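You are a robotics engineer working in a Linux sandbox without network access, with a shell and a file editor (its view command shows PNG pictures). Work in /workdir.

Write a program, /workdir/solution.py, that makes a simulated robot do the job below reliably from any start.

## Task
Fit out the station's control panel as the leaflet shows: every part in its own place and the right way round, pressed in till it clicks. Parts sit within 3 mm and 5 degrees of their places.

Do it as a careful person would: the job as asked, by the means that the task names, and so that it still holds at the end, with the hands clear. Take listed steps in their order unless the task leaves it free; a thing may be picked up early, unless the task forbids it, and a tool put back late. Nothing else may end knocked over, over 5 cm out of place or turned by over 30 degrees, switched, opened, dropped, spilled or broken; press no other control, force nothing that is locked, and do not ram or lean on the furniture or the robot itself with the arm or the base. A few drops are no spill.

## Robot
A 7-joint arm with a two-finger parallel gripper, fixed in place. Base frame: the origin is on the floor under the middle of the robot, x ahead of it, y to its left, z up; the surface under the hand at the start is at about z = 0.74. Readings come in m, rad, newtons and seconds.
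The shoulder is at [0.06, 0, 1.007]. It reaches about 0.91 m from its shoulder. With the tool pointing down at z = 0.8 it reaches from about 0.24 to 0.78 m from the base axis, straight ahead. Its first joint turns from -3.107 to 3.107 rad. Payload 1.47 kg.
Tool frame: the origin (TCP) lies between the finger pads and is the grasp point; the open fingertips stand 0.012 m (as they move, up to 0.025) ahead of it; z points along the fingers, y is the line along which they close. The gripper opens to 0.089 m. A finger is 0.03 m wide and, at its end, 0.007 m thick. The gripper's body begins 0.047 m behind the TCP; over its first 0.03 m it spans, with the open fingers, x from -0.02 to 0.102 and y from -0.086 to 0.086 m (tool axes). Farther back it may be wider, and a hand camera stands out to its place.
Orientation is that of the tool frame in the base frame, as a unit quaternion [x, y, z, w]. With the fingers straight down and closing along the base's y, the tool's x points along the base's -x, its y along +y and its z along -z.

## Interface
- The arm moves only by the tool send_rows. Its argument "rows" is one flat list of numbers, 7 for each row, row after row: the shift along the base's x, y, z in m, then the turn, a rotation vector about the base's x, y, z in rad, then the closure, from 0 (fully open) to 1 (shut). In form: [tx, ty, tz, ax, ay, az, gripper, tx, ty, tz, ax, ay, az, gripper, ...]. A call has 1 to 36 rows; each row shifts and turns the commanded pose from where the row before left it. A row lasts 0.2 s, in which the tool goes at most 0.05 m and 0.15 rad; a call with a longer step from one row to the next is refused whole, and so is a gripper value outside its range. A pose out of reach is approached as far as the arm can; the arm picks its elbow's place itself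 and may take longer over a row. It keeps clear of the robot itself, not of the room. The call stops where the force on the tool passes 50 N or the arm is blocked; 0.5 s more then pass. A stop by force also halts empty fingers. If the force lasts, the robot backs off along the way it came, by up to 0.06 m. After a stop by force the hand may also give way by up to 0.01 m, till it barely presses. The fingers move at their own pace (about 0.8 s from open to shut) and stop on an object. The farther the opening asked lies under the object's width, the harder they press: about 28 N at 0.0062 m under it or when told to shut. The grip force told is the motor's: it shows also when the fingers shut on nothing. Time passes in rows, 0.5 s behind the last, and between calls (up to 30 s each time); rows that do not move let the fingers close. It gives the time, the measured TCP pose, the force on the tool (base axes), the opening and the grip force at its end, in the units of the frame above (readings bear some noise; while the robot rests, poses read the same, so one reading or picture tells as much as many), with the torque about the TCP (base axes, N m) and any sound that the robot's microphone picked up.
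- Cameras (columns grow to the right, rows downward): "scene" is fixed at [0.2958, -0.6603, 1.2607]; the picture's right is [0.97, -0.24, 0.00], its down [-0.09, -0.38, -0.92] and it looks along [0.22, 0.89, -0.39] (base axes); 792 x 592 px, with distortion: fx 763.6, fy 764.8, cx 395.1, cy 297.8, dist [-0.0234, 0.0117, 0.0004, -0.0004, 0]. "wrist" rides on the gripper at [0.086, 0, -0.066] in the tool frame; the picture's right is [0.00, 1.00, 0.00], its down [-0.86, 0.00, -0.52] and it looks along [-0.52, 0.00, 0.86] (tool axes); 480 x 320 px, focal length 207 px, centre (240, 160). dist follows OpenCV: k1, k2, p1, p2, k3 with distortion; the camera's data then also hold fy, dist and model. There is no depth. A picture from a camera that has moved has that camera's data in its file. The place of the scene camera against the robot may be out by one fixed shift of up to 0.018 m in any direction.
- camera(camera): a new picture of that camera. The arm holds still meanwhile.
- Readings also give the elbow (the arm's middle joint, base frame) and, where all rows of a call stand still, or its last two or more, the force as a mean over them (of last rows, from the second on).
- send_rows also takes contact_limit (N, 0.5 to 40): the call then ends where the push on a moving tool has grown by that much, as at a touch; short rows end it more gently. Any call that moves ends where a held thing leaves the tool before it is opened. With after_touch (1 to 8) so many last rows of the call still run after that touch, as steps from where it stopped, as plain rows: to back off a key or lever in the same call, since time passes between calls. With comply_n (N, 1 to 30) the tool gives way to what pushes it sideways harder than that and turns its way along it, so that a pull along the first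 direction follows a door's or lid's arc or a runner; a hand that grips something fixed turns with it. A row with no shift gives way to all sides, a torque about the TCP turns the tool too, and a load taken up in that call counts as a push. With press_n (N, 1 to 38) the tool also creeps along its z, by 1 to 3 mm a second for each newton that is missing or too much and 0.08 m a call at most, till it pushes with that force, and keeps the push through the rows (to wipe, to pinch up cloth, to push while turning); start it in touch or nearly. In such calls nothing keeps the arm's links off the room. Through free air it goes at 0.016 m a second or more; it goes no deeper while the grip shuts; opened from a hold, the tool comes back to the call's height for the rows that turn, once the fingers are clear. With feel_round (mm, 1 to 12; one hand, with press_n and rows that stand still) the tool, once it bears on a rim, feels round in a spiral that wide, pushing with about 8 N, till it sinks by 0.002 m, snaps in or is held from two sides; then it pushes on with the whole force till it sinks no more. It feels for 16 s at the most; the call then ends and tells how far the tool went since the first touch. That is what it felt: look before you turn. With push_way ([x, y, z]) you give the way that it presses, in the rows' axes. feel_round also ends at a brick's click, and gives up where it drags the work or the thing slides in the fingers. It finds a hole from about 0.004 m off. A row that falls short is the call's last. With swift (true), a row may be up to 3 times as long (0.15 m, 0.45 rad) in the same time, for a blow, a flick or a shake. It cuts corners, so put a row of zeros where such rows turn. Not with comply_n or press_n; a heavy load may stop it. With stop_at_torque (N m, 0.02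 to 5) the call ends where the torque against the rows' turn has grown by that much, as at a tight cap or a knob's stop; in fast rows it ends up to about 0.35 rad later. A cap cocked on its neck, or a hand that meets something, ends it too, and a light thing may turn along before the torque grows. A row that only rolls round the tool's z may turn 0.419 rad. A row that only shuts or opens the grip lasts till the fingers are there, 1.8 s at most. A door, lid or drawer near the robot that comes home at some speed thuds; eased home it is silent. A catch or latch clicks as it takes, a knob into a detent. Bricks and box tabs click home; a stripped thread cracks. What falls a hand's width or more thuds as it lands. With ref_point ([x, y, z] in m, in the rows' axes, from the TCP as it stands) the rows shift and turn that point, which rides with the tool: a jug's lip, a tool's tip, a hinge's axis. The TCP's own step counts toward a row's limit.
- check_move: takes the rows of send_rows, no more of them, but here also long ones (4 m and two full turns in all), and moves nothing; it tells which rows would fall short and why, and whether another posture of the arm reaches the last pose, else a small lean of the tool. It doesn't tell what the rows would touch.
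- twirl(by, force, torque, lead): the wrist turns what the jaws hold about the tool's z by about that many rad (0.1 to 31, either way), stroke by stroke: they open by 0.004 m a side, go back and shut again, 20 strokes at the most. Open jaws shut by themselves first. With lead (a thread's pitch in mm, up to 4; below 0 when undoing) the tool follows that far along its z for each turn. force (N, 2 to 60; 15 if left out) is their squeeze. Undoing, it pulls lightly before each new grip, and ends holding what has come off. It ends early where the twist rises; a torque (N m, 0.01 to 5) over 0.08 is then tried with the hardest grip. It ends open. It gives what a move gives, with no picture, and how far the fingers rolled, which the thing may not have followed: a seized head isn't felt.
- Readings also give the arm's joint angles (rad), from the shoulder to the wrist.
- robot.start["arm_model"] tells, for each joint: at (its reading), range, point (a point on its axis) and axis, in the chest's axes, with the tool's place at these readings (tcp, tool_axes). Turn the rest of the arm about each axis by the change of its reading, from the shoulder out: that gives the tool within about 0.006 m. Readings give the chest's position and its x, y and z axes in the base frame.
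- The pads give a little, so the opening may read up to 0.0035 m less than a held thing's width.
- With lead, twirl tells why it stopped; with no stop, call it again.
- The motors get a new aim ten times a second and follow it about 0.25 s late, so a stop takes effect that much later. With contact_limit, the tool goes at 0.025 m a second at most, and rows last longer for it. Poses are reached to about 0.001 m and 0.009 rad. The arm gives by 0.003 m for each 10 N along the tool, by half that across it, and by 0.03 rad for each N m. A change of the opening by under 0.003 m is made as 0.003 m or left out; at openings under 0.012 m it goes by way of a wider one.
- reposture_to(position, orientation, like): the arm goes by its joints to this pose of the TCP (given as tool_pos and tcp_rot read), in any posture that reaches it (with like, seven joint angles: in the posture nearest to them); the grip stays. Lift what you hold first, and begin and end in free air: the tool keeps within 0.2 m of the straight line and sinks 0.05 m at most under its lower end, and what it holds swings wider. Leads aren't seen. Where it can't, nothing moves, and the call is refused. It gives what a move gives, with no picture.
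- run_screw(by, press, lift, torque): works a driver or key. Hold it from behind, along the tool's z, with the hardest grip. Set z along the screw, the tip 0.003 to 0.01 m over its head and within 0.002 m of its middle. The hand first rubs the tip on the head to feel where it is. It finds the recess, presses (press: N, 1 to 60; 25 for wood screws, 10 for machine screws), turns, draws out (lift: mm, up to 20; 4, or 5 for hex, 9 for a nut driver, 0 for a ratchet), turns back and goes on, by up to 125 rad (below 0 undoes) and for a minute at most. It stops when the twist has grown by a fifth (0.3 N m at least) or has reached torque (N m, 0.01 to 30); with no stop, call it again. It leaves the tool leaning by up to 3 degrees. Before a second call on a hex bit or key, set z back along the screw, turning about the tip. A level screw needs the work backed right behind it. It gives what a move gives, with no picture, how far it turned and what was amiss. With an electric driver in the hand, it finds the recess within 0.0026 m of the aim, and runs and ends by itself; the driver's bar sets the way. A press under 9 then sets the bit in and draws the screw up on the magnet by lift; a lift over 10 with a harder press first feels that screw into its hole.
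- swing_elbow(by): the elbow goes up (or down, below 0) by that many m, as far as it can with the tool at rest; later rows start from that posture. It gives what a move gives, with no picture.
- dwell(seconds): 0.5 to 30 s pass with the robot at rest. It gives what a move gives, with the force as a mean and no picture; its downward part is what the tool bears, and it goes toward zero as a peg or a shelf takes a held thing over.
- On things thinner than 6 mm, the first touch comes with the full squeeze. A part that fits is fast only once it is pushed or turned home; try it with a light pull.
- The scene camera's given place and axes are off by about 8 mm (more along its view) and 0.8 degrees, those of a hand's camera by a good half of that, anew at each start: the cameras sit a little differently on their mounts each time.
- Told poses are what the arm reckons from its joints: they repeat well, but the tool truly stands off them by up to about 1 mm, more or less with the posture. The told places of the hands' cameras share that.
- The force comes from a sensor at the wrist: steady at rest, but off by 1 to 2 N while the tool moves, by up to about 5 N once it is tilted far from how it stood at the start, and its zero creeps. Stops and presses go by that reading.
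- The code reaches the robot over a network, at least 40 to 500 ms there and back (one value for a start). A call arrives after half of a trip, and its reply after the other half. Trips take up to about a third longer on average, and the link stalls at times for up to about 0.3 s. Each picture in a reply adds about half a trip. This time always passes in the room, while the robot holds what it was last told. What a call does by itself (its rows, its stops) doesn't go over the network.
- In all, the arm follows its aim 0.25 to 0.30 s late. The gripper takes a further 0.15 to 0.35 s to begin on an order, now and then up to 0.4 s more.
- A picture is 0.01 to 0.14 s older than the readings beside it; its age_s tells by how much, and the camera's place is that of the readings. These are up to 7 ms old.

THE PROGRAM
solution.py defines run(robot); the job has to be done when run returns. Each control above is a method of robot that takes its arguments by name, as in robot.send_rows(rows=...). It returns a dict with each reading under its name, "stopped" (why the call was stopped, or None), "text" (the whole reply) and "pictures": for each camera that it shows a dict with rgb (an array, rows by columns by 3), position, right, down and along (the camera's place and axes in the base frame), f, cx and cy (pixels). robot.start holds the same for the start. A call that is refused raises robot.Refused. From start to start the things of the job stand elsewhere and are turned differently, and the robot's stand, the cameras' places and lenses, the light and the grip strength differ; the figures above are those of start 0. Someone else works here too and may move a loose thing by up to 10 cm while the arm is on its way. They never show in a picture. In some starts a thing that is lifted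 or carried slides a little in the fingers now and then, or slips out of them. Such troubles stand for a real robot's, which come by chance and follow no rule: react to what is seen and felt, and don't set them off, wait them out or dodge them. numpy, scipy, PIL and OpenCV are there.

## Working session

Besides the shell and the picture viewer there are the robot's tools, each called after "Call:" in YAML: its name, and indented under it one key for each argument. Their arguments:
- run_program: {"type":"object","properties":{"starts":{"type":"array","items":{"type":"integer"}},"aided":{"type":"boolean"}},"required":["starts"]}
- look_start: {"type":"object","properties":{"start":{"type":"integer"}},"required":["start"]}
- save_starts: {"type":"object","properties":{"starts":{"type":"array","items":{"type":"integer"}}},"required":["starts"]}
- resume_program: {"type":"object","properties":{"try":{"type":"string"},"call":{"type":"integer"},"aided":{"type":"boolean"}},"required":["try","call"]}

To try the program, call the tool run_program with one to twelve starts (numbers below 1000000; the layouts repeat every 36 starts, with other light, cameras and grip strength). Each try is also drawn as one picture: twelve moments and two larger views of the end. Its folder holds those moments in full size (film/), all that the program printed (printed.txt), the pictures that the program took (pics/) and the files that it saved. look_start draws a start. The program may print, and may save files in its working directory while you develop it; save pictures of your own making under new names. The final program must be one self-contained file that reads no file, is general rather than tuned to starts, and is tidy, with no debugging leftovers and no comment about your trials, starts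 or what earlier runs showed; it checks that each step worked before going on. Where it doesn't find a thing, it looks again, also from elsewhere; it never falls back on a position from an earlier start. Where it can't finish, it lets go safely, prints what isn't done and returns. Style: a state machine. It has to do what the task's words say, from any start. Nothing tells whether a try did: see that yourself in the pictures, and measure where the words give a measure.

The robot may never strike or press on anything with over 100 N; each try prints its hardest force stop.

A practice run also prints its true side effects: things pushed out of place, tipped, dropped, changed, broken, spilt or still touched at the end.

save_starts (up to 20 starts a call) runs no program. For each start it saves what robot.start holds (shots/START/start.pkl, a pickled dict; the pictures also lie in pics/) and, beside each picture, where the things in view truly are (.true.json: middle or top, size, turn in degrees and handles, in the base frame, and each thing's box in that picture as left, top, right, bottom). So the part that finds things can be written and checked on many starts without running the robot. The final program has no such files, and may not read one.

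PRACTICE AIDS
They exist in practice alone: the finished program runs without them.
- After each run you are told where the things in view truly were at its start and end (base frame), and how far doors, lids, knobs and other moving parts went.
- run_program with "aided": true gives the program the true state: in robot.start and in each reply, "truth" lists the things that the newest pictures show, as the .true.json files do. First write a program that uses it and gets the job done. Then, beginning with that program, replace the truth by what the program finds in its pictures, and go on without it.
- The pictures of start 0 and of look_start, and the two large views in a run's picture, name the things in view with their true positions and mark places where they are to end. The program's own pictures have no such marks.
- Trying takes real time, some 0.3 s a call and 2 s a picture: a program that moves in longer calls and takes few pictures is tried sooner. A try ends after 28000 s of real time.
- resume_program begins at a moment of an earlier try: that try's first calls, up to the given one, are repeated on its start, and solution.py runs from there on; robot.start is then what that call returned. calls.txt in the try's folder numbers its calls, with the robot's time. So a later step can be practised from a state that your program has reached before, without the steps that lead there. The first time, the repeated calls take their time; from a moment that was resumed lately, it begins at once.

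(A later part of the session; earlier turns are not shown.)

View /workdir/runs/034_start137/film.png

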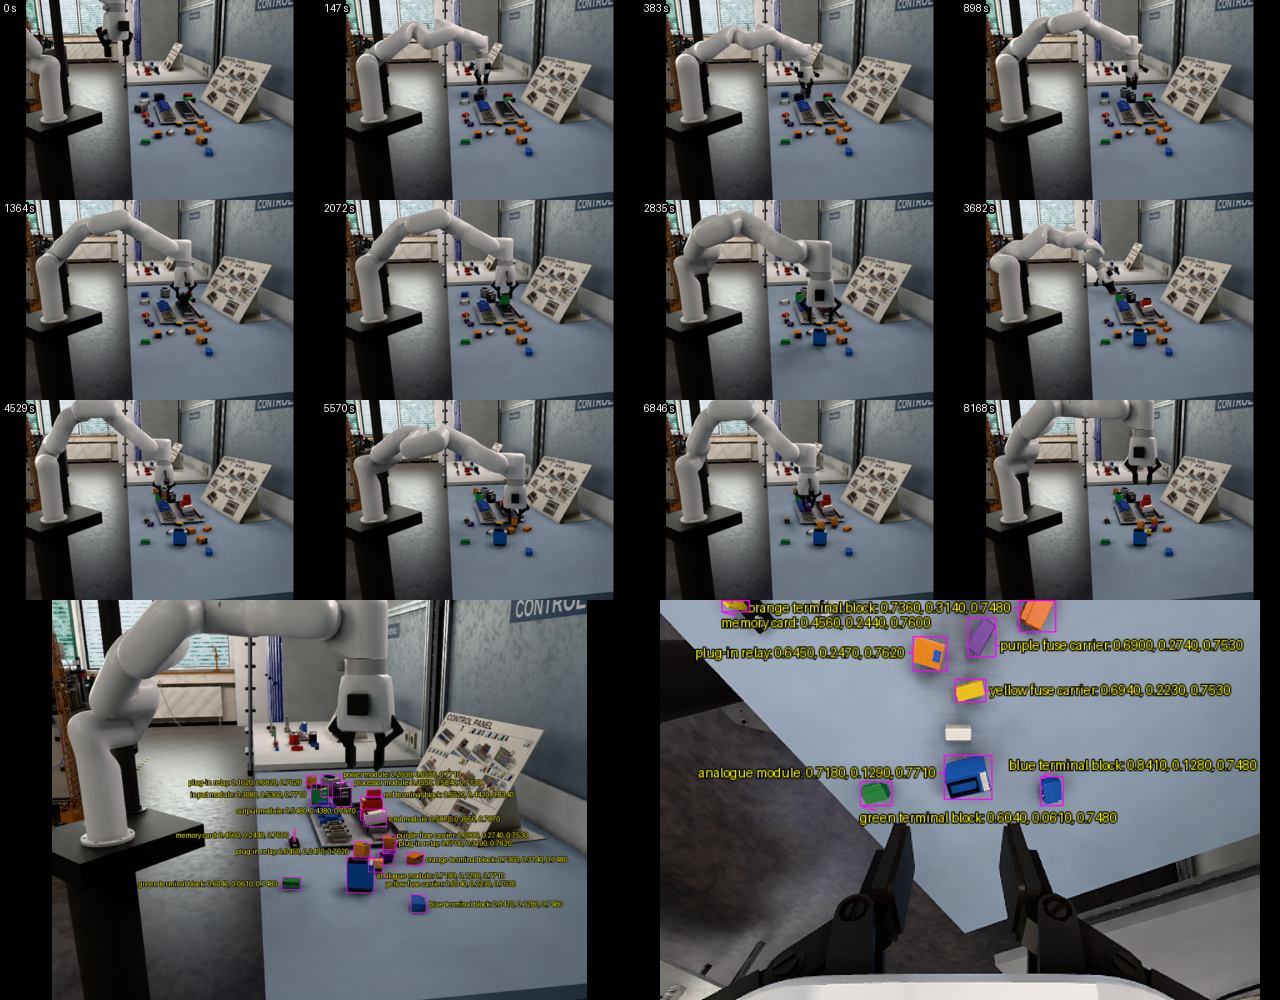

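```bash
cd /workdir && ls && wc -l src/* && cat src/c_vision.py
```

```text
dev
pics
runs
shots
solution.py
src
start0
tools_a.py
v
   70 src/a_head.py
  201 src/b_shapes.py
  263 src/c_vision.py
  242 src/d_find.py
  169 src/e_arm.py
  118 src/f_room.py
  291 src/g_scene.py
  234 src/h_plan.py
  412 src/i_job.py
 2000 total

# ---------------------------------------------------------------- pictures and edge fitting

def opponent(rgb):
    """Brightness, red against green, and green against blue."""
    return rgb @ np.array([[1 / 3, 1, 0], [1 / 3, -1, 1], [1 / 3, 0, -1]], np.float32)


BIN_LOW, BIN_SIZE, BIN_COUNT = np.array([0, -150, -141]), np.array([6, 3, 3]), np.array([48, 120, 115])


def colour_table():
    """The log likelihood of every binned colour for each material, under any shade and glare."""
    shades = {1.25: 0.4, 1.1: 1.5, 0.95: 2, 0.8: 1.2, 0.65: 0.8, 0.5: 0.6, 0.35: 0.25}
    glares = {0: 1, 35: 0.5, 60: 0.2, 90: 0.08, 125: 0.04, 160: 0.02}
    table = []
    for name, rgb in zip(COLOUR_NAMES, PALETTE):
        if name == 'bench':
            looks = [(rgb.mean() * k + (rgb - rgb.mean()) * k ** 0.4, w) for k, w in shades.items()]
        else:
            looks = [(np.hypot(rgb * k, g), w * u) for k, w in shades.items() for g, u in glares.items()]
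        means, weights = opponent(np.array([a for a, _ in looks])), np.array([w for _, w in looks])
        tint = 3 + 0.05 * np.linalg.norm(means[:, 1:], axis=1)
        bells = []
        for k, spread in enumerate((8 + 0.04 * means[:, 0], tint, tint)):
            z = (BIN_LOW[k] + BIN_SIZE[k] * np.arange(BIN_COUNT[k]) - means[:, k, None]) / spread[:, None]
            bells.append((1 + z ** 2 / 6) ** -3.5 / (2.6 * spread[:, None]))
        tints = (bells[1][:, :, None] * bells[2][:, None]).reshape(len(looks), -1)
        density = (bells[0].T * weights / weights.sum()) @ tints
        table.append(np.log(density.ravel() + 1e-8).astype(np.float32))
    return np.array(table)


COLOUR_TABLE = colour_table()
BEST_COLOUR = COLOUR_TABLE.max(0)
PROOF = 3.0
BURNT_OUT, WHITE = (248, 235, 225), COLOUR_NAMES.index('white')


class View:
    """A wrist picture.  mount is the camera's pose in the tool frame, shared by all views."""

    def __init__(self, picture, tool, opening, mount):
        self.f, self.centre = picture['f'], np.array([picture['cx'], picture['cy']]) - 0.5
        self.raw = np.asarray(picture['rgb'], np.float32)
        self.image = self.raw
        self.height, self.width = self.raw.shape[:2]
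        self.tool, self.opening, self.mount = tool, opening, mount
        self.hand = (Shape(grown(finger_boxes(opening), 1), 50), tool)
        self.pixels = np.indices((self.width, self.height)).T
        self.code = self.blind = self.bare = self.ground = self.top = None

    @property
    def camera(self):
        return self.tool @ self.mount

    def balance(self, gain):
        """Scale the channels so that the bench has its usual colour, and bin the colours; burnt-out ones are white."""
        self.image = self.raw * np.float32(gain)
        colours = np.where(np.all(self.raw > BURNT_OUT, 2, keepdims=True), 0.9 * PALETTE[WHITE], self.image)
        bins = np.clip(np.rint((opponent(colours) - BIN_LOW) / BIN_SIZE), 0, BIN_COUNT - 1).astype(int)
        self.code = np.ravel_multi_index(bins.transpose(2, 0, 1), BIN_COUNT)

    def silhouettes(self, shape, T):
        """Outline, colour and top height of each box of a shape, the lowest first."""
        corners = carry(T, shape.corners[shape.bulky])
        pixels, depth = self.project(corners)
        tops = corners[..., 2].max(1)
        for i in np.argsort(tops):
            if depth[i].min() > 0.005:
                yield cv2.convexHull(np.rint(pixels[i]).astype(np.int32)), int(shape.colour[shape.bulky[i]]), tops[i]

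    def expect(self, things):
        """Note what each pixel would show if there were only these things (shape, pose)."""
        self.ground, self.top = self.bare.copy(), np.zeros(self.bare.shape, np.float32)
        for shape, T in sorted(things, key=lambda thing: carry(thing[1], thing[0].corners)[..., 2].max()):
            for outline, colour, top in self.silhouettes(shape, T):
                cv2.fillConvexPoly(self.ground, outline, colour)
                cv2.fillConvexPoly(self.top, outline, float(top))

    def evidence(self, points, colours):
        """How much better these colours at these points explain the picture than what is expected there.

        Also tells which of the points the picture can say anything about.
        """
        pixels, depth = self.project(points)
        u = np.clip(np.rint(pixels[..., 0]), 0, self.width - 1).astype(int)
        v = np.clip(np.rint(pixels[..., 1]), 0, self.height - 1).astype(int)
        code, seen = self.code[v, u], self.shows(pixels, 0) & (depth > 0.02) & ~self.blind[v, u]
        likely = COLOUR_TABLE[colours, code]
        proof = np.minimum(likely - COLOUR_TABLE[self.ground[v, u], code], PROOF)
        proof = np.maximum(np.minimum(proof, PROOF - 0.7 * (BEST_COLOUR[code] - likely - 1)), -PROOF)
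        seen &= (points[..., 2] > self.top[v, u]) | (proof > 1)
        return proof * seen, seen

    def project(self, points):
        """Pixels and depths of points in the base frame."""
        local = carry(inverse(self.camera), points)
        depth = np.maximum(local[..., 2], 1e-3)
        return local[..., :2] / depth[..., None] * self.f + self.centre, local[..., 2]

    def rays(self, pixels):
        flat = (np.asarray(pixels, float) - self.centre) / self.f
        return np.concatenate([flat, np.ones_like(flat[..., :1])], -1) @ self.camera[:3, :3].T

    def onto(self, pixels, z):
        """Where the pixels' rays meet the level plane at height z."""
        rays, eye = self.rays(pixels), self.camera[:3, 3]
        return eye + rays * (z - eye[2]) / np.minimum(rays[..., 2:], -1e-3)

    def shows(self, pixels, border=2):
        return np.all((pixels >= border) & (pixels < np.array([self.width, self.height]) - 1 - border), -1)

    def hidden(self, points, blockers):
        """Which points lie behind the fingers or one of the blockers (shape, pose)."""
        eye = self.camera[:3, 3]
        out = np.zeros(len(points), bool)
        rays = unit(points - eye)
        for shape, T in [self.hand] + list(blockers):
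            offset = carry(T, shape.middle) - eye
            reach = max(offset @ offset - shape.size @ shape.size / 4, 0)
            near = np.flatnonzero(rays @ offset >= np.sqrt(reach)) if reach else np.arange(len(points))
            if len(near):
                back = inverse(T)
                out[near] |= shape.cast(carry(back, eye), (points[near] - eye) @ T[:3, :3])[0] < 0.995
        return out


def sample(image, pixels):
    """Bilinear values of an image at an array of pixels with two leading dimensions."""
    pixels = np.asarray(pixels, np.float32)
    return cv2.remap(image, pixels, None, cv2.INTER_LINEAR, borderMode=cv2.BORDER_REPLICATE)


class Outline:
    """The edges of a shape that a view should show, and the colour step expected across each."""

    def __init__(self, view, shape, T, blockers=(), on_bench=True):
        eye = carry(inverse(T), view.camera[:3, 3])
        rays = shape.edge_point - eye
        pixels, depth = view.project(carry(T, shape.edge_point))
        facing = (rays * shape.edge_side < 0).any(1)
        index = np.flatnonzero(view.shows(pixels, 4) & (depth > 0.02) & facing)
        rays, depth = rays[index], depth[index]
        across = unit(np.cross(np.eye(3)[shape.edge_axis[index]], rays))
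        offset = across * (0.8 * depth / view.f)[:, None]
        hits = [shape.cast(eye, rays + s * offset) for s in (-1, 1)]
        own = [(box_ == shape.edge_owner[index]) & (np.abs(t - 1) * depth < 4 * MM) for t, box_, _ in hits]
        covered = [(t - 1) * depth < -4 * MM for t, _, _ in hits]
        colours = [np.where(np.isfinite(t), shape.colour[box_], 0) for t, box_, _ in hits]
        backdrop = ~np.isfinite(hits[0][0]) | ~np.isfinite(hits[1][0])
        alike = (colours[0] == colours[1]) & (hits[0][2] == hits[1][2])
        keep = (own[0] | own[1]) & ~covered[0] & ~covered[1] & ~alike
        for s in (-2.5, 2.5):
            keep[keep] &= ~view.hidden(carry(T, (eye + rays + s * offset)[keep]), blockers)
        step = (PALETTE[colours[1]] - PALETTE[colours[0]])[keep]
        signed = np.linalg.norm(step, axis=1) > 55
        if not on_bench:
            signed &= ~backdrop[keep]
        self.view, self.index = view, index[keep]
        self.points, self.across = shape.edge_point[self.index], across[keep]
        self.along = np.eye(3)[shape.edge_axis[self.index]]
        self.step, self.signed = unit(step), signed
        self.weight = np.where((colours[0] == colours[1])[keep], 0.4, 1.0)

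    def search(self, T, reach):
        """Look across each edge for the picture's own edge, up to reach pixels away."""
        view, world = self.view, carry(T, self.points)
        pixels = view.project(world)[0]
        tangent = unit(view.project(world + self.along @ T[:3, :3].T * MM)[0] - pixels)
        normal = tangent[:, ::-1] * (1, -1)
        outward = view.project(world + self.across @ T[:3, :3].T * MM)[0] - pixels
        normal *= np.sign(np.sum(normal * outward, 1))[:, None]
        s = np.arange(-np.ceil(reach) - 1.5, np.ceil(reach) + 1.6, 0.5)
        line = pixels[:, None] + normal[:, None] * s[:, None]
        profile = sum(sample(view.image, line + k * tangent[:, None]) for k in (-1, 0, 1)) / 3
        slope = profile[:, 3:] - profile[:, :-3]
        s = s[3:] - 0.75
        size = np.linalg.norm(slope, axis=2)
        power = np.where(self.signed[:, None], np.einsum('nsc,nc->ns', slope, self.step), size)
        mid = power[:, 1:-1]
        peak = (mid >= power[:, :-2]) & (mid > power[:, 2:]) & (mid > 0)
        merit = np.sqrt(np.maximum(mid, 0)) * peak * np.exp(-0.5 * (s[1:-1] / (0.7 * reach)) ** 2)
        best, rows = merit.argmax(1) + 1, np.arange(len(pixels))
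        a, b, c = (power[rows, best + k] for k in (-1, 0, 1))
        shift = s[best] + 0.5 * np.clip(0.5 * (a - c) / np.minimum(a - 2 * b + c, -1e-6), -0.5, 0.5)
        self.normal, self.found = normal, pixels + normal * shift[:, None]
        self.trust = np.clip((b - 4) / 16, 0, 1) * (merit.max(1) > 0) * self.weight

    def errors(self, T):
        """Pixel errors, the points in the base frame, and each error's gradient by its point."""
        view, world = self.view, carry(T, self.points)
        pixels, depth = view.project(world)
        flat = (pixels - view.centre) / view.f
        local = np.c_[self.normal, -np.sum(self.normal * flat, 1)] * (view.f / depth)[:, None]
        return np.sum((pixels - self.found) * self.normal, 1), world, local @ view.camera[:3, :3].T


def robust(errors, scale):
    return np.maximum(1 - (errors / scale) ** 2, 0) ** 2


def nudged(T, step, pivot):
    R = turn(step[3:])
    return pose(R @ T[:3, :3], R @ (T[:3, 3] - pivot) + pivot + step[:3])


def fit_edges(views, shape, T, slack, reaches=(5, 3, 2, 1.5), blockers=(), on_bench=True, axes=None):
    """Refine a pose.  slack: how far it may move (3 shifts, 3 turns) along axes (the base's).

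    Returns the pose and the share of the expected edges that the pictures bear out.
    """
    basis = np.kron(np.eye(2), np.eye(3) if axes is None else axes)
    prior = basis @ np.diag(1 / np.square(slack)) @ basis.T
    moved, share = np.zeros(6), 0.0
    for reach in reaches:
        outlines = [o for o in (Outline(v, shape, T, blockers, on_bench) for v in views) if len(o.points) > 5]
        if not outlines:
            return T, 0.0
        for outline in outlines:
            outline.search(T, reach)
        trust = np.concatenate([o.trust for o in outlines])
        for _ in range(3):
            errors, world, gradient = (np.concatenate(a) for a in zip(*(o.errors(T) for o in outlines)))
            pivot = carry(T, shape.middle)
            J = np.c_[gradient, np.cross(world - pivot, gradient)]
            w = trust * robust(errors, 1.2 * reach)
            step = -np.linalg.solve(J.T @ (J * w[:, None]) + prior, J.T @ (w * errors) + prior @ moved)
            T, moved = nudged(T, step, pivot), moved + step
        share = np.sum(trust * robust(errors, 2.0)) / sum(o.weight.sum() for o in outlines)
    return T, float(share)


def fit_mount(views, shape, T, mount, reaches):
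    """Refine a level thing's pose together with the camera's mount, which is changed in place.

    The thing's height is left alone until the search has narrowed.
    """
    share = 0.0
    for reach in reaches:
        slack = [0.05, 0.05, 0.01 if reach < 3 else 1e-7, 1e-7, 1e-7, 0.2] + [0.01] * 3 + [0.02] * 3
        prior = np.diag(1 / np.square(slack))
        outlines = [o for o in (Outline(v, shape, T) for v in views) if len(o.points) > 5]
        for outline in outlines:
            outline.search(T, reach)
        for _ in range(3):
            H, g, good = prior.copy(), np.zeros(12), 0.0
            for outline in outlines:
                errors, world, gradient = outline.errors(T)
                camera = outline.view.camera
                local, local_gradient = carry(inverse(camera), world), gradient @ camera[:3, :3]
                J = np.c_[gradient, np.cross(world - T[:3, 3], gradient),
                          -local_gradient, -np.cross(local, local_gradient)]
                w = outline.trust * robust(errors, 1.2 * reach)
                H += J.T @ (J * w[:, None])
                g += J.T @ (w * errors)
                good += np.sum(outline.trust * robust(errors, 2.0))
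            step = -np.linalg.solve(H, g)
            T = nudged(T, step[:6], T[:3, 3])
            mount[:] = mount @ pose(turn(step[9:]), step[6:9])
        share = good / max(sum(o.weight.sum() for o in outlines), 1)
    return T, float(share)
```

```bash
cd /workdir && cat src/i_job.py
```

```text
# ---------------------------------------------------------------- the job

# Where to look, in the panel's frame: x, y, and for close looks the hand's turn and leans.
SURVEY = ((-0.4, -0.1), (-0.3, 0.08), (-0.17, -0.13), (0, 0.06), (0.17, -0.13), (0.3, 0.08), (0.43, -0.1))
FARTHER = ((0.5, 0.15), (0.2, 0.2), (-0.2, 0.2), (-0.5, 0.15), (0, -0.16))
CLOSE_LOOKS = ((0.06, -0.02, -1.6, (0, 0.2)), (-0.05, -0.02, -1.6, (0.45, 0.2, 0)), (0, -0.02, 0, (0, 0.2)),
               (0.05, -0.02, 1.6, (0.45, 0.2, 0)), (-0.06, -0.02, 1.6, (0, 0.2)))
MOST_SETBACKS, MOST_TROUBLES = 18, 80
ALL_SIDES = (EX, EY, UP, -UP)
ON_PANEL = (0.002, 0.002, 0.0002, 0.0005, 0.0005, 0.003)
TRIAL_SHIFTS = (0, -1.1 * MM, 1.1 * MM)


class Job:
    """The state machine.  Each state does one step, checks it, and returns the next state."""

    def __init__(self, robot):
        self.hand, self.arm = Hand(robot), Arm(robot.start)
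        self.scene = Scene(self.arm.shoulder)
        self.planner = Planner(self.arm, self.scene)
        self.bearings = [0.3, -0.3, 0.9, 0.0, -0.9, 0.6]
        self.views, self.troubles, self.snagged = [], 0, False
        self.move = self.held = self.seat = self.trouble_spot = None

    def run(self, state):
        while state:
            mark(self, state)
            try:
                state = state()
            except (Fault, self.hand.robot.Refused) as trouble:
                note('FAULT', repr(trouble))
                state = self.recover

    # ---- moving and looking

    def travel(self, goal):
        hand, fixed = self.hand, self.scene.obstacles()
        boxes, legs = hand_solids(hand.opening, FULL_OPENING * (1 - hand.closure)), None
        hand.lift_elbow()
        if self.held is not None:
            boxes = np.vstack([boxes, placed(self.move.part.solid, self.held)])
            legs = low_route(self.arm, hand.aim, goal, boxes, fixed)
            note('NO LOW ROUTE') if legs is None else None
        legs = legs or high_route(self.arm, hand.aim, goal, boxes, fixed)
        if legs is None:
            raise Fault('no clear way')
        stopped = hand.follow(legs)
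        distance, angle = gap_between(hand.tool, goal)
        note('travel', len(legs), (distance, angle), hand.posture.round(2))
        if stopped or distance > 0.008 or angle > 0.06:
            raise Fault(stopped or 'fell short')

    def rise(self, by):
        if self.hand.straight(shifted(self.hand.aim, UP * by), 0.03):
            raise Fault(self.hand.reply['stopped'])

    def look(self):
        return self.scene.prepare(self.hand.picture())

    def look_at(self, target, distance, swing=0.0, leans=(0.5, 0.35, 0.2, 0, -0.2)):
        """A list with one view of the target, or with none if the arm can't get to one."""
        tools = [viewing(target, distance, heading(target - self.arm.shoulder) + swing, lean) for lean in leans]
        postures, reached = self.arm.solve(tools)
        reached &= clearance(with_arm(self.arm, postures, hand_solids(FULL_OPENING)), self.scene.obstacles()) > 0.015
        if not reached.any():
            return []
        self.hand.set_opening(FULL_OPENING)
        self.travel(tools[np.argmax(reached)])
        return [self.look()]

    def on_panel(self, x, y):
        return carry(self.scene.panel, np.array([x, y, 0.0]))

    # ---- holding

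    def centred(self, held):
        """How a part sits once the fingers have pushed it to their middle and square to them."""
        shape = self.move.part.shape
        face = held[:3, np.argmax(np.abs(held[1, :3]))]
        held = spun(shape, held, np.cross(face, EY) * np.sign(face[1]))
        return shifted(held, -EY * carry(held, shape.middle)[1])

    def is_holding(self):
        width = self.move.grasp.width
        return max(width - 5 * MM, MM) < self.hand.opening < width + 3.5 * MM

    def can_plug(self):
        """Whether the part, as it sits in the fingers, can be brought straight into its seat."""
        part, grasp, _ = self.move
        return abs(self.held[2, 2]) > np.cos(0.1) and self.planner.works(part, grasp, self.scene.seat_of(part))

    def check_grip(self, view):
        """Allow for a slide of the part in the fingers, and tell whether there was one."""
        held = find_slide(view, self.move.part.shape, self.held)
        if held is not None:
            self.held = held
            self.move = self.move._replace(grasp=self.move.grasp._replace(tool=inverse(held)))
        return held is not None

    def let_go(self):
        """Open the fingers and rise clear of the part."""
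        part, hand = self.move.part, self.hand
        part.pose, part.lie, self.held = hand.tool @ self.held, 'flat', None
        hand.set_opening(self.move.grasp.opening)
        hand.rest()
        self.rise(HOVER)

    # ---- states

    def find_panel(self):
        if not self.bearings:
            return self.finish
        hand, scene, bearing = self.hand, self.scene, self.bearings.pop(0)
        hand.mount[:], scene.leaflet = NOMINAL_MOUNT, None
        self.rise(max(BENCH_Z + 0.36 - hand.tool[2, 3], MM))
        goal = viewing(scene.shoulder + 0.5 * turn(UP * bearing) @ EX, 0.46, bearing, 0.35)
        posture = self.arm.solve([goal])[0][0]
        if not hand.reposture(goal, posture):
            for between in np.linspace(hand.posture, posture, 4)[1:]:
                T = self.arm.forward(between[None])[0][0]
                hand.reposture(shifted(T, UP * max(goal[2, 3] - T[2, 3], 0)), between)
        self.views = [hand.picture()]
        T, score = match_panel(self.views[0], scene.panel_shape)
        note('panel', T[:3, 3], score)
        if score < 0.48:
            return self.find_panel
        scene.panel = T
        return self.survey

    def survey(self):
        scene = self.scene
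        for x, y in SURVEY:
            self.views += self.look_at(self.on_panel(x, y), 0.28)
        scene.panel, share = fit_mount(self.views, scene.panel_shape, scene.panel, self.hand.mount, (8, 6, 5, 4, 3, 3))
        note('survey', share)
        return self.find_leaflet if share > 0.4 else self.find_panel

    def find_leaflet(self):
        """Find the leaflet, to keep clear of it; failing that, the whole bench behind the panel is avoided."""
        scene = self.scene
        scene.leaflet = match_leaflet([scene.prepare(view) for view in self.views], scene.panel)
        for x in 0, -0.25, 0.25:
            if scene.leaflet is None:
                self.views += self.look_at(self.on_panel(x, 0.25), 0.4, 0.0, (0.9, 0.7, 0.5))
                scene.leaflet = match_leaflet(self.views, scene.panel)
        return self.calibrate

    def calibrate(self):
        """Measure the panel and the camera's mount together, from close by and from several sides."""
        scene, wide = self.scene, list(self.views)
        for x, y, swing, leans in CLOSE_LOOKS:
            self.views += self.look_at(self.on_panel(x, y), 0.21, swing, leans)
        scene.panel, share = fit_mount(self.views[1:], scene.panel_shape, scene.panel, self.hand.mount,
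                                       (6, 4, 3, 2, 2, 1.5))
        note('calibrate', share, scene.panel[:3, 3])
        if share < 0.55:
            return self.find_panel
        scene.map_bench([scene.prepare(view) for view in wide])
        return self.find_parts

    def find_parts(self):
        """Find the loose parts in the pictures so far, and look farther afield while any is missing."""
        scene = self.scene
        views, self.views = [scene.prepare(view) for view in self.views], []
        scene.locate(views, (EX,))
        for x, y in FARTHER:
            if scene.lost:
                views += self.look_at(self.on_panel(x, y), 0.28)
                scene.locate(views, (EX,))
        return self.choose

    def choose(self):
        scene = self.scene
        for part in scene.loose:
            if part.setbacks > MOST_SETBACKS or (part.host and part.host.given_up):
                part.give_up()
        if not scene.loose or self.troubles > MOST_TROUBLES:
            return self.finish
        part = scene.loose[0]
        if part.pose is None or any(other.last_seen is not None for other in scene.lost):
            return self.search
        self.move = self.planner.next_move(part)
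        part.setbacks += 0.3 if self.move else 3
        if self.move is None:
            self.trouble_spot = part.middle
            return self.search
        return self.inspect

    def inspect(self):
        scene, (part, grasp, _), believed = self.scene, self.move, self.move.part.pose
        cramped = not self.planner.works(part, grasp, believed, MM)
        note('move', part.name, part.lie, upper_side(part.pose), 'plug' if self.move.place is None else upper_side(self.move.place), grasp.hold)
        self.hand.set_opening(grasp.opening)
        self.travel(withdrawn(part.pose @ grasp.tool, HOVER))
        views = [self.look()]
        scene.review(views, part)
        if not scene.refit(views, part) or any(other.last_seen is not None for other in scene.lost):
            return self.choose
        distance, angle = gap_between(believed, part.pose)
        if distance > 0.005 or angle > 0.15 or not (cramped or self.planner.works(part, grasp, part.pose)):
            return self.choose
        return self.take

    def take(self):
        (part, grasp, _), hand = self.move, self.hand
        goal = part.pose @ grasp.tool
        hand.follow([([withdrawn(goal, 0.045), goal], 0.005)], contact_limit=6)
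        note('down', 1000 * (hand.tool[:3, 3] - goal[:3, 3]), gap_between(hand.tool, goal)[1])
        if gap_between(hand.tool, goal)[0] > 3 * MM:
            raise Fault('a finger met something')
        if grasp.dip:
            hand.straight(withdrawn(goal, -grasp.dip), 0.6 * MM, contact_limit=2.5)
            note('dip', 1000 * (hand.tool[:3, 3] - goal[:3, 3]), hand.reply['stopped'], hand.reply['wrist_force'])
        hand.set_opening(grasp.width - 8 * MM)
        hand.rest()
        note('width', hand.opening, grasp.width, hand.reply['grasp_force'])
        if not self.is_holding():
            hand.set_opening(max(grasp.opening, hand.opening + 6 * MM))
            hand.rest()
            raise Fault('the fingers did not close on the part')
        self.held, self.snagged = self.centred(inverse(hand.tool) @ part.pose), False
        part.pose = part.last_seen = part.former_pose = None
        self.rise(LIFT)
        return self.align if self.move.place is None else self.set_down

    def set_down(self):
        """Lower the part till it touches.  One that has snagged before may hang lower than it seems to."""
        (part, _, place), hand = self.move, self.hand
        self.travel(shifted(place @ inverse(self.held), UP * (2 * LIFT if self.snagged else LIFT)))
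        if self.check_grip(self.look()) and not self.planner.works(part, self.move.grasp, place):
            return self.put_away
        goal = place @ inverse(self.held)
        above = shifted(goal, UP * max(hand.aim[2, 3] - goal[2, 3] - 0.005, 3 * MM))
        if not hand.follow([([above, shifted(goal, UP * 3 * MM)], 0.005)], contact_limit=6):
            hand.straight(shifted(goal, -UP * 2 * MM), MM, contact_limit=3)
        note('placed', 1000 * (hand.tool[:3, 3] - goal[:3, 3]), bool(hand.reply['stopped']), hand.reply['wrist_force'])
        early = hand.tool[2, 3] - goal[2, 3] > 6 * MM
        if (early and not self.snagged) or not self.is_holding():
            raise Fault('the part did not reach the bench')
        self.let_go()
        part.pose = shifted(place, -UP * (lowest(placed(part.solid, place)) - BENCH_Z))
        if early:
            part.lose()
        return self.choose

    def put_away(self):
        """Find a new place on the bench for the held part, to take it afresh from there."""
        part, grasp, _ = self.move
        part.setbacks += 0.5
        place = self.planner.any_place(part, grasp, self.hand.tool[:3, 3])
        if place is None or part.setbacks > 2 * MOST_SETBACKS:
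            return self.lay_down
        self.move = Move(part, grasp, place)
        return self.set_down

    def lay_down(self):
        """As a last resort, lower the held part where it is till it touches, and let go of it."""
        part, hand = self.move.part, self.hand
        height = lowest(placed(part.solid, hand.tool @ self.held)) - BENCH_Z
        hand.straight(shifted(hand.aim, -UP * (height + MM)), 0.004, contact_limit=4)
        self.let_go()
        part.lose()
        return self.choose

    def align(self):
        """Bring the held part just over its seat, measuring both in the same picture."""
        part, hand, scene = self.move.part, self.hand, self.scene
        self.seat, assembly = scene.seat_of(part), scene.assembly(part)
        self.travel(shifted(self.seat, UP * (scene.height_round(part) + 0.012)) @ inverse(self.held))
        for _ in range(4):
            view = self.look()
            self.check_grip(view)
            if not self.can_plug():
                self.rise(0.02)
                return self.put_away
            panel, share = fit_edges([view], assembly, scene.panel, ON_PANEL, (3, 2, 1.5),
                                     [(part.shape, view.tool @ self.held)])
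            if share > 0.4:
                self.seat = blend(scene.seat_of(part), scene.seat_of(part, panel), 0.6)
            off = inverse(self.seat) @ hand.tool @ self.held
            note('seat', 1000 * (self.seat[:3, 3] - scene.seat_of(part)[:3, 3]), share, 'off', 1000 * off[:3, 3], np.degrees(turn_of(off[:3, :3])))
            if off[2, 3] < part.depth + 6 * MM and np.linalg.norm(off[:2, 3]) < 1.5 * MM:
                break
            goal = shifted(self.seat, UP * (part.depth + 3.5 * MM)) @ inverse(self.held)
            above = shifted(goal, UP * max(hand.aim[2, 3] - goal[2, 3] - 0.005, 0))
            if hand.follow([([above, goal], 0.005)], contact_limit=6):
                raise Fault('the part met something over its seat')
        return self.plug

    def plug(self):
        """Lower the part into its socket and press ever harder till it clicks, unless it stands on the rim."""
        part, hand = self.move.part, self.hand
        goal = self.seat @ pose(None, EX * TRIAL_SHIFTS[part.misses % 3]) @ inverse(self.held)
        hand.clicked, heights = False, [np.inf]
        hand.follow([([shifted(goal, UP * (part.depth + 1.5 * MM)), shifted(goal, -UP * MM)], 0.002)], contact_limit=4)
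        note('touch', 1000 * (inverse(self.seat) @ hand.tool @ self.held)[:3, 3], hand.clicked)
        for force in 10, 18, 27, 36:
            if hand.clicked or not self.is_holding():
                break
            hand.rest(5, press_n=force, comply_n=4)
            note('press', force, 1000 * (inverse(self.seat) @ hand.tool @ self.held)[:3, 3], np.degrees(turn_of((inverse(self.seat) @ hand.tool @ self.held)[:3, :3])), hand.reply['wrist_force'], hand.clicked)
            heights.append(hand.tool[2, 3] - goal[2, 3])
            if heights[-1] > max(heights[-2] - 0.5 * MM, 2.5 * MM):
                break
        if not self.is_holding():
            raise Fault('the part has left the fingers')
        for force in force / 2, 4:
            hand.rest(3, press_n=force, comply_n=3)
        note('eased', 1000 * (inverse(self.seat) @ hand.tool @ self.held)[:3, 3], np.degrees(turn_of((inverse(self.seat) @ hand.tool @ self.held)[:3, :3])), hand.reply['wrist_force'])
        return self.release if hand.clicked else self.try_pull

    def try_pull(self):
        """No click was heard: a part that resists a light pull at its full depth is fast all the same."""
        part, hand = self.move.part, self.hand
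        deep = (hand.tool @ self.held)[2, 3] - self.seat[2, 3] < 1.5 * MM
        resists = hand.straight(shifted(hand.aim, UP * (part.depth + 0.006)), 0.002, contact_limit=9)
        note('pull', deep, resists)
        if resists and deep and self.is_holding():
            return self.release
        part.setbacks, part.misses = part.setbacks + 0.7, part.misses + 1
        self.rise(self.scene.height_round(part))
        again = part.misses % 2 or part is self.scene.card
        return self.align if again and part.setbacks < MOST_SETBACKS else self.put_away

    def release(self):
        part, scene = self.move.part, self.scene
        self.let_go()
        view = self.look()
        scene.expect([view], part)
        match = judge([view], part.shape, self.seat)[0]
        note('verify', match)
        if match < 0:
            part.lose()
        else:
            part.pose, part.fitted = scene.seat_of(part), True
        return self.choose

    def search(self):
        """Look round where something went wrong, then over the whole bench while parts are missing."""
        scene = self.scene
        wanted = [part for part in scene.lost if part.last_seen is not None or part is scene.loose[0]]
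        spots = [part.last_seen for part in wanted if part.last_seen is not None] + [self.trouble_spot]
        spot = next((spot for spot in spots if spot is not None), scene.panel[:3, 3]) * (1, 1, 0) + UP * BENCH_Z
        views = self.look_at(spot, 0.32) + [view for swing in (1.3, -1.3)
                                            for view in self.look_at(spot, 0.32, swing, (0, 0.2, -0.2, 0.4))]
        scene.review(views)
        for part in scene.loose:
            if part.pose is not None and np.linalg.norm(part.middle - spot) < 0.12 and showing(views, part.middle, 3):
                scene.refit(showing(views, part.middle, 3), part)
        scene.locate(views, ALL_SIDES, spot)
        targets = [self.on_panel(x, y) for x, y in SURVEY + FARTHER]
        for target in sorted(targets, key=lambda target: np.linalg.norm(target - spot)):
            if not any(part.last_seen is not None or part in wanted for part in scene.lost):
                break
            new = self.look_at(target, 0.28)
            scene.review(new)
            views += new
            scene.locate(views, ALL_SIDES, target)
        for part in scene.lost:
            part.setbacks += 4 * (part in wanted or part.last_seen is not None)
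            part.last_seen = None
        self.trouble_spot = None
        fallen = scene.card in wanted and scene.card.pose is not None and scene.card.lie != 'stowed'
        return self.read_card if fallen else self.choose

    def read_card(self):
        """Look at a fallen card's faces, to tell its top end by the print."""
        card = self.scene.card
        facing = heading(card.pose[:3, 1]) - heading(card.middle - self.arm.shoulder)
        views = [view for swing in (facing, facing + np.pi)
                 for view in self.look_at(card.middle, 0.2, swing, (-0.35, -0.15, 0.1))]
        if views:
            self.scene.refit(views, card)
        return self.choose

    def recover(self):
        """After a fault: back off upward, by the joints if the arm is blocked, and see how the part is held."""
        hand = self.hand
        self.troubles += 1
        if self.troubles > MOST_TROUBLES:
            return self.finish if self.held is None else self.lay_down
        hand.rest(2)
        self.trouble_spot = hand.tool[:3, 3]
        if self.move:
            self.move.part.setbacks += 0.7
        if self.held is not None and not self.is_holding():
            self.move.part.last_seen, self.held = self.trouble_spot, None
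        elif self.held is not None and self.move.place is not None:
            self.scene.shunned.append(self.move.place[:3, 3])
        clear = shifted(hand.aim, UP * np.clip(BENCH_Z + 0.2 - hand.aim[2, 3], MM, 0.08))
        if 'blocked' in str(hand.straight(clear, 0.02)):
            hand.reposture(clear, self.arm.solve([clear])[0][0])
        if self.held is None:
            return self.find_panel if self.scene.bench is None else self.search
        self.check_grip(self.look())
        again, self.snagged = self.move.place is None and not self.snagged and self.can_plug(), True
        return self.align if again else self.put_away

    def finish(self):
        """Tell what is undone, and take the hand clear."""
        hand = self.hand
        undone = [part.name for part in self.scene.parts if not part.fitted]
        print('Not fitted: ' + ', '.join(undone) if undone else 'The panel is fitted out.')
        hand.straight(shifted(hand.aim, UP * np.clip(BENCH_Z + 0.25 - hand.aim[2, 3], MM, 0.15)), 0.03)
        return None


def run(robot):
    job = Job(robot)
    job.run(job.find_panel)
```

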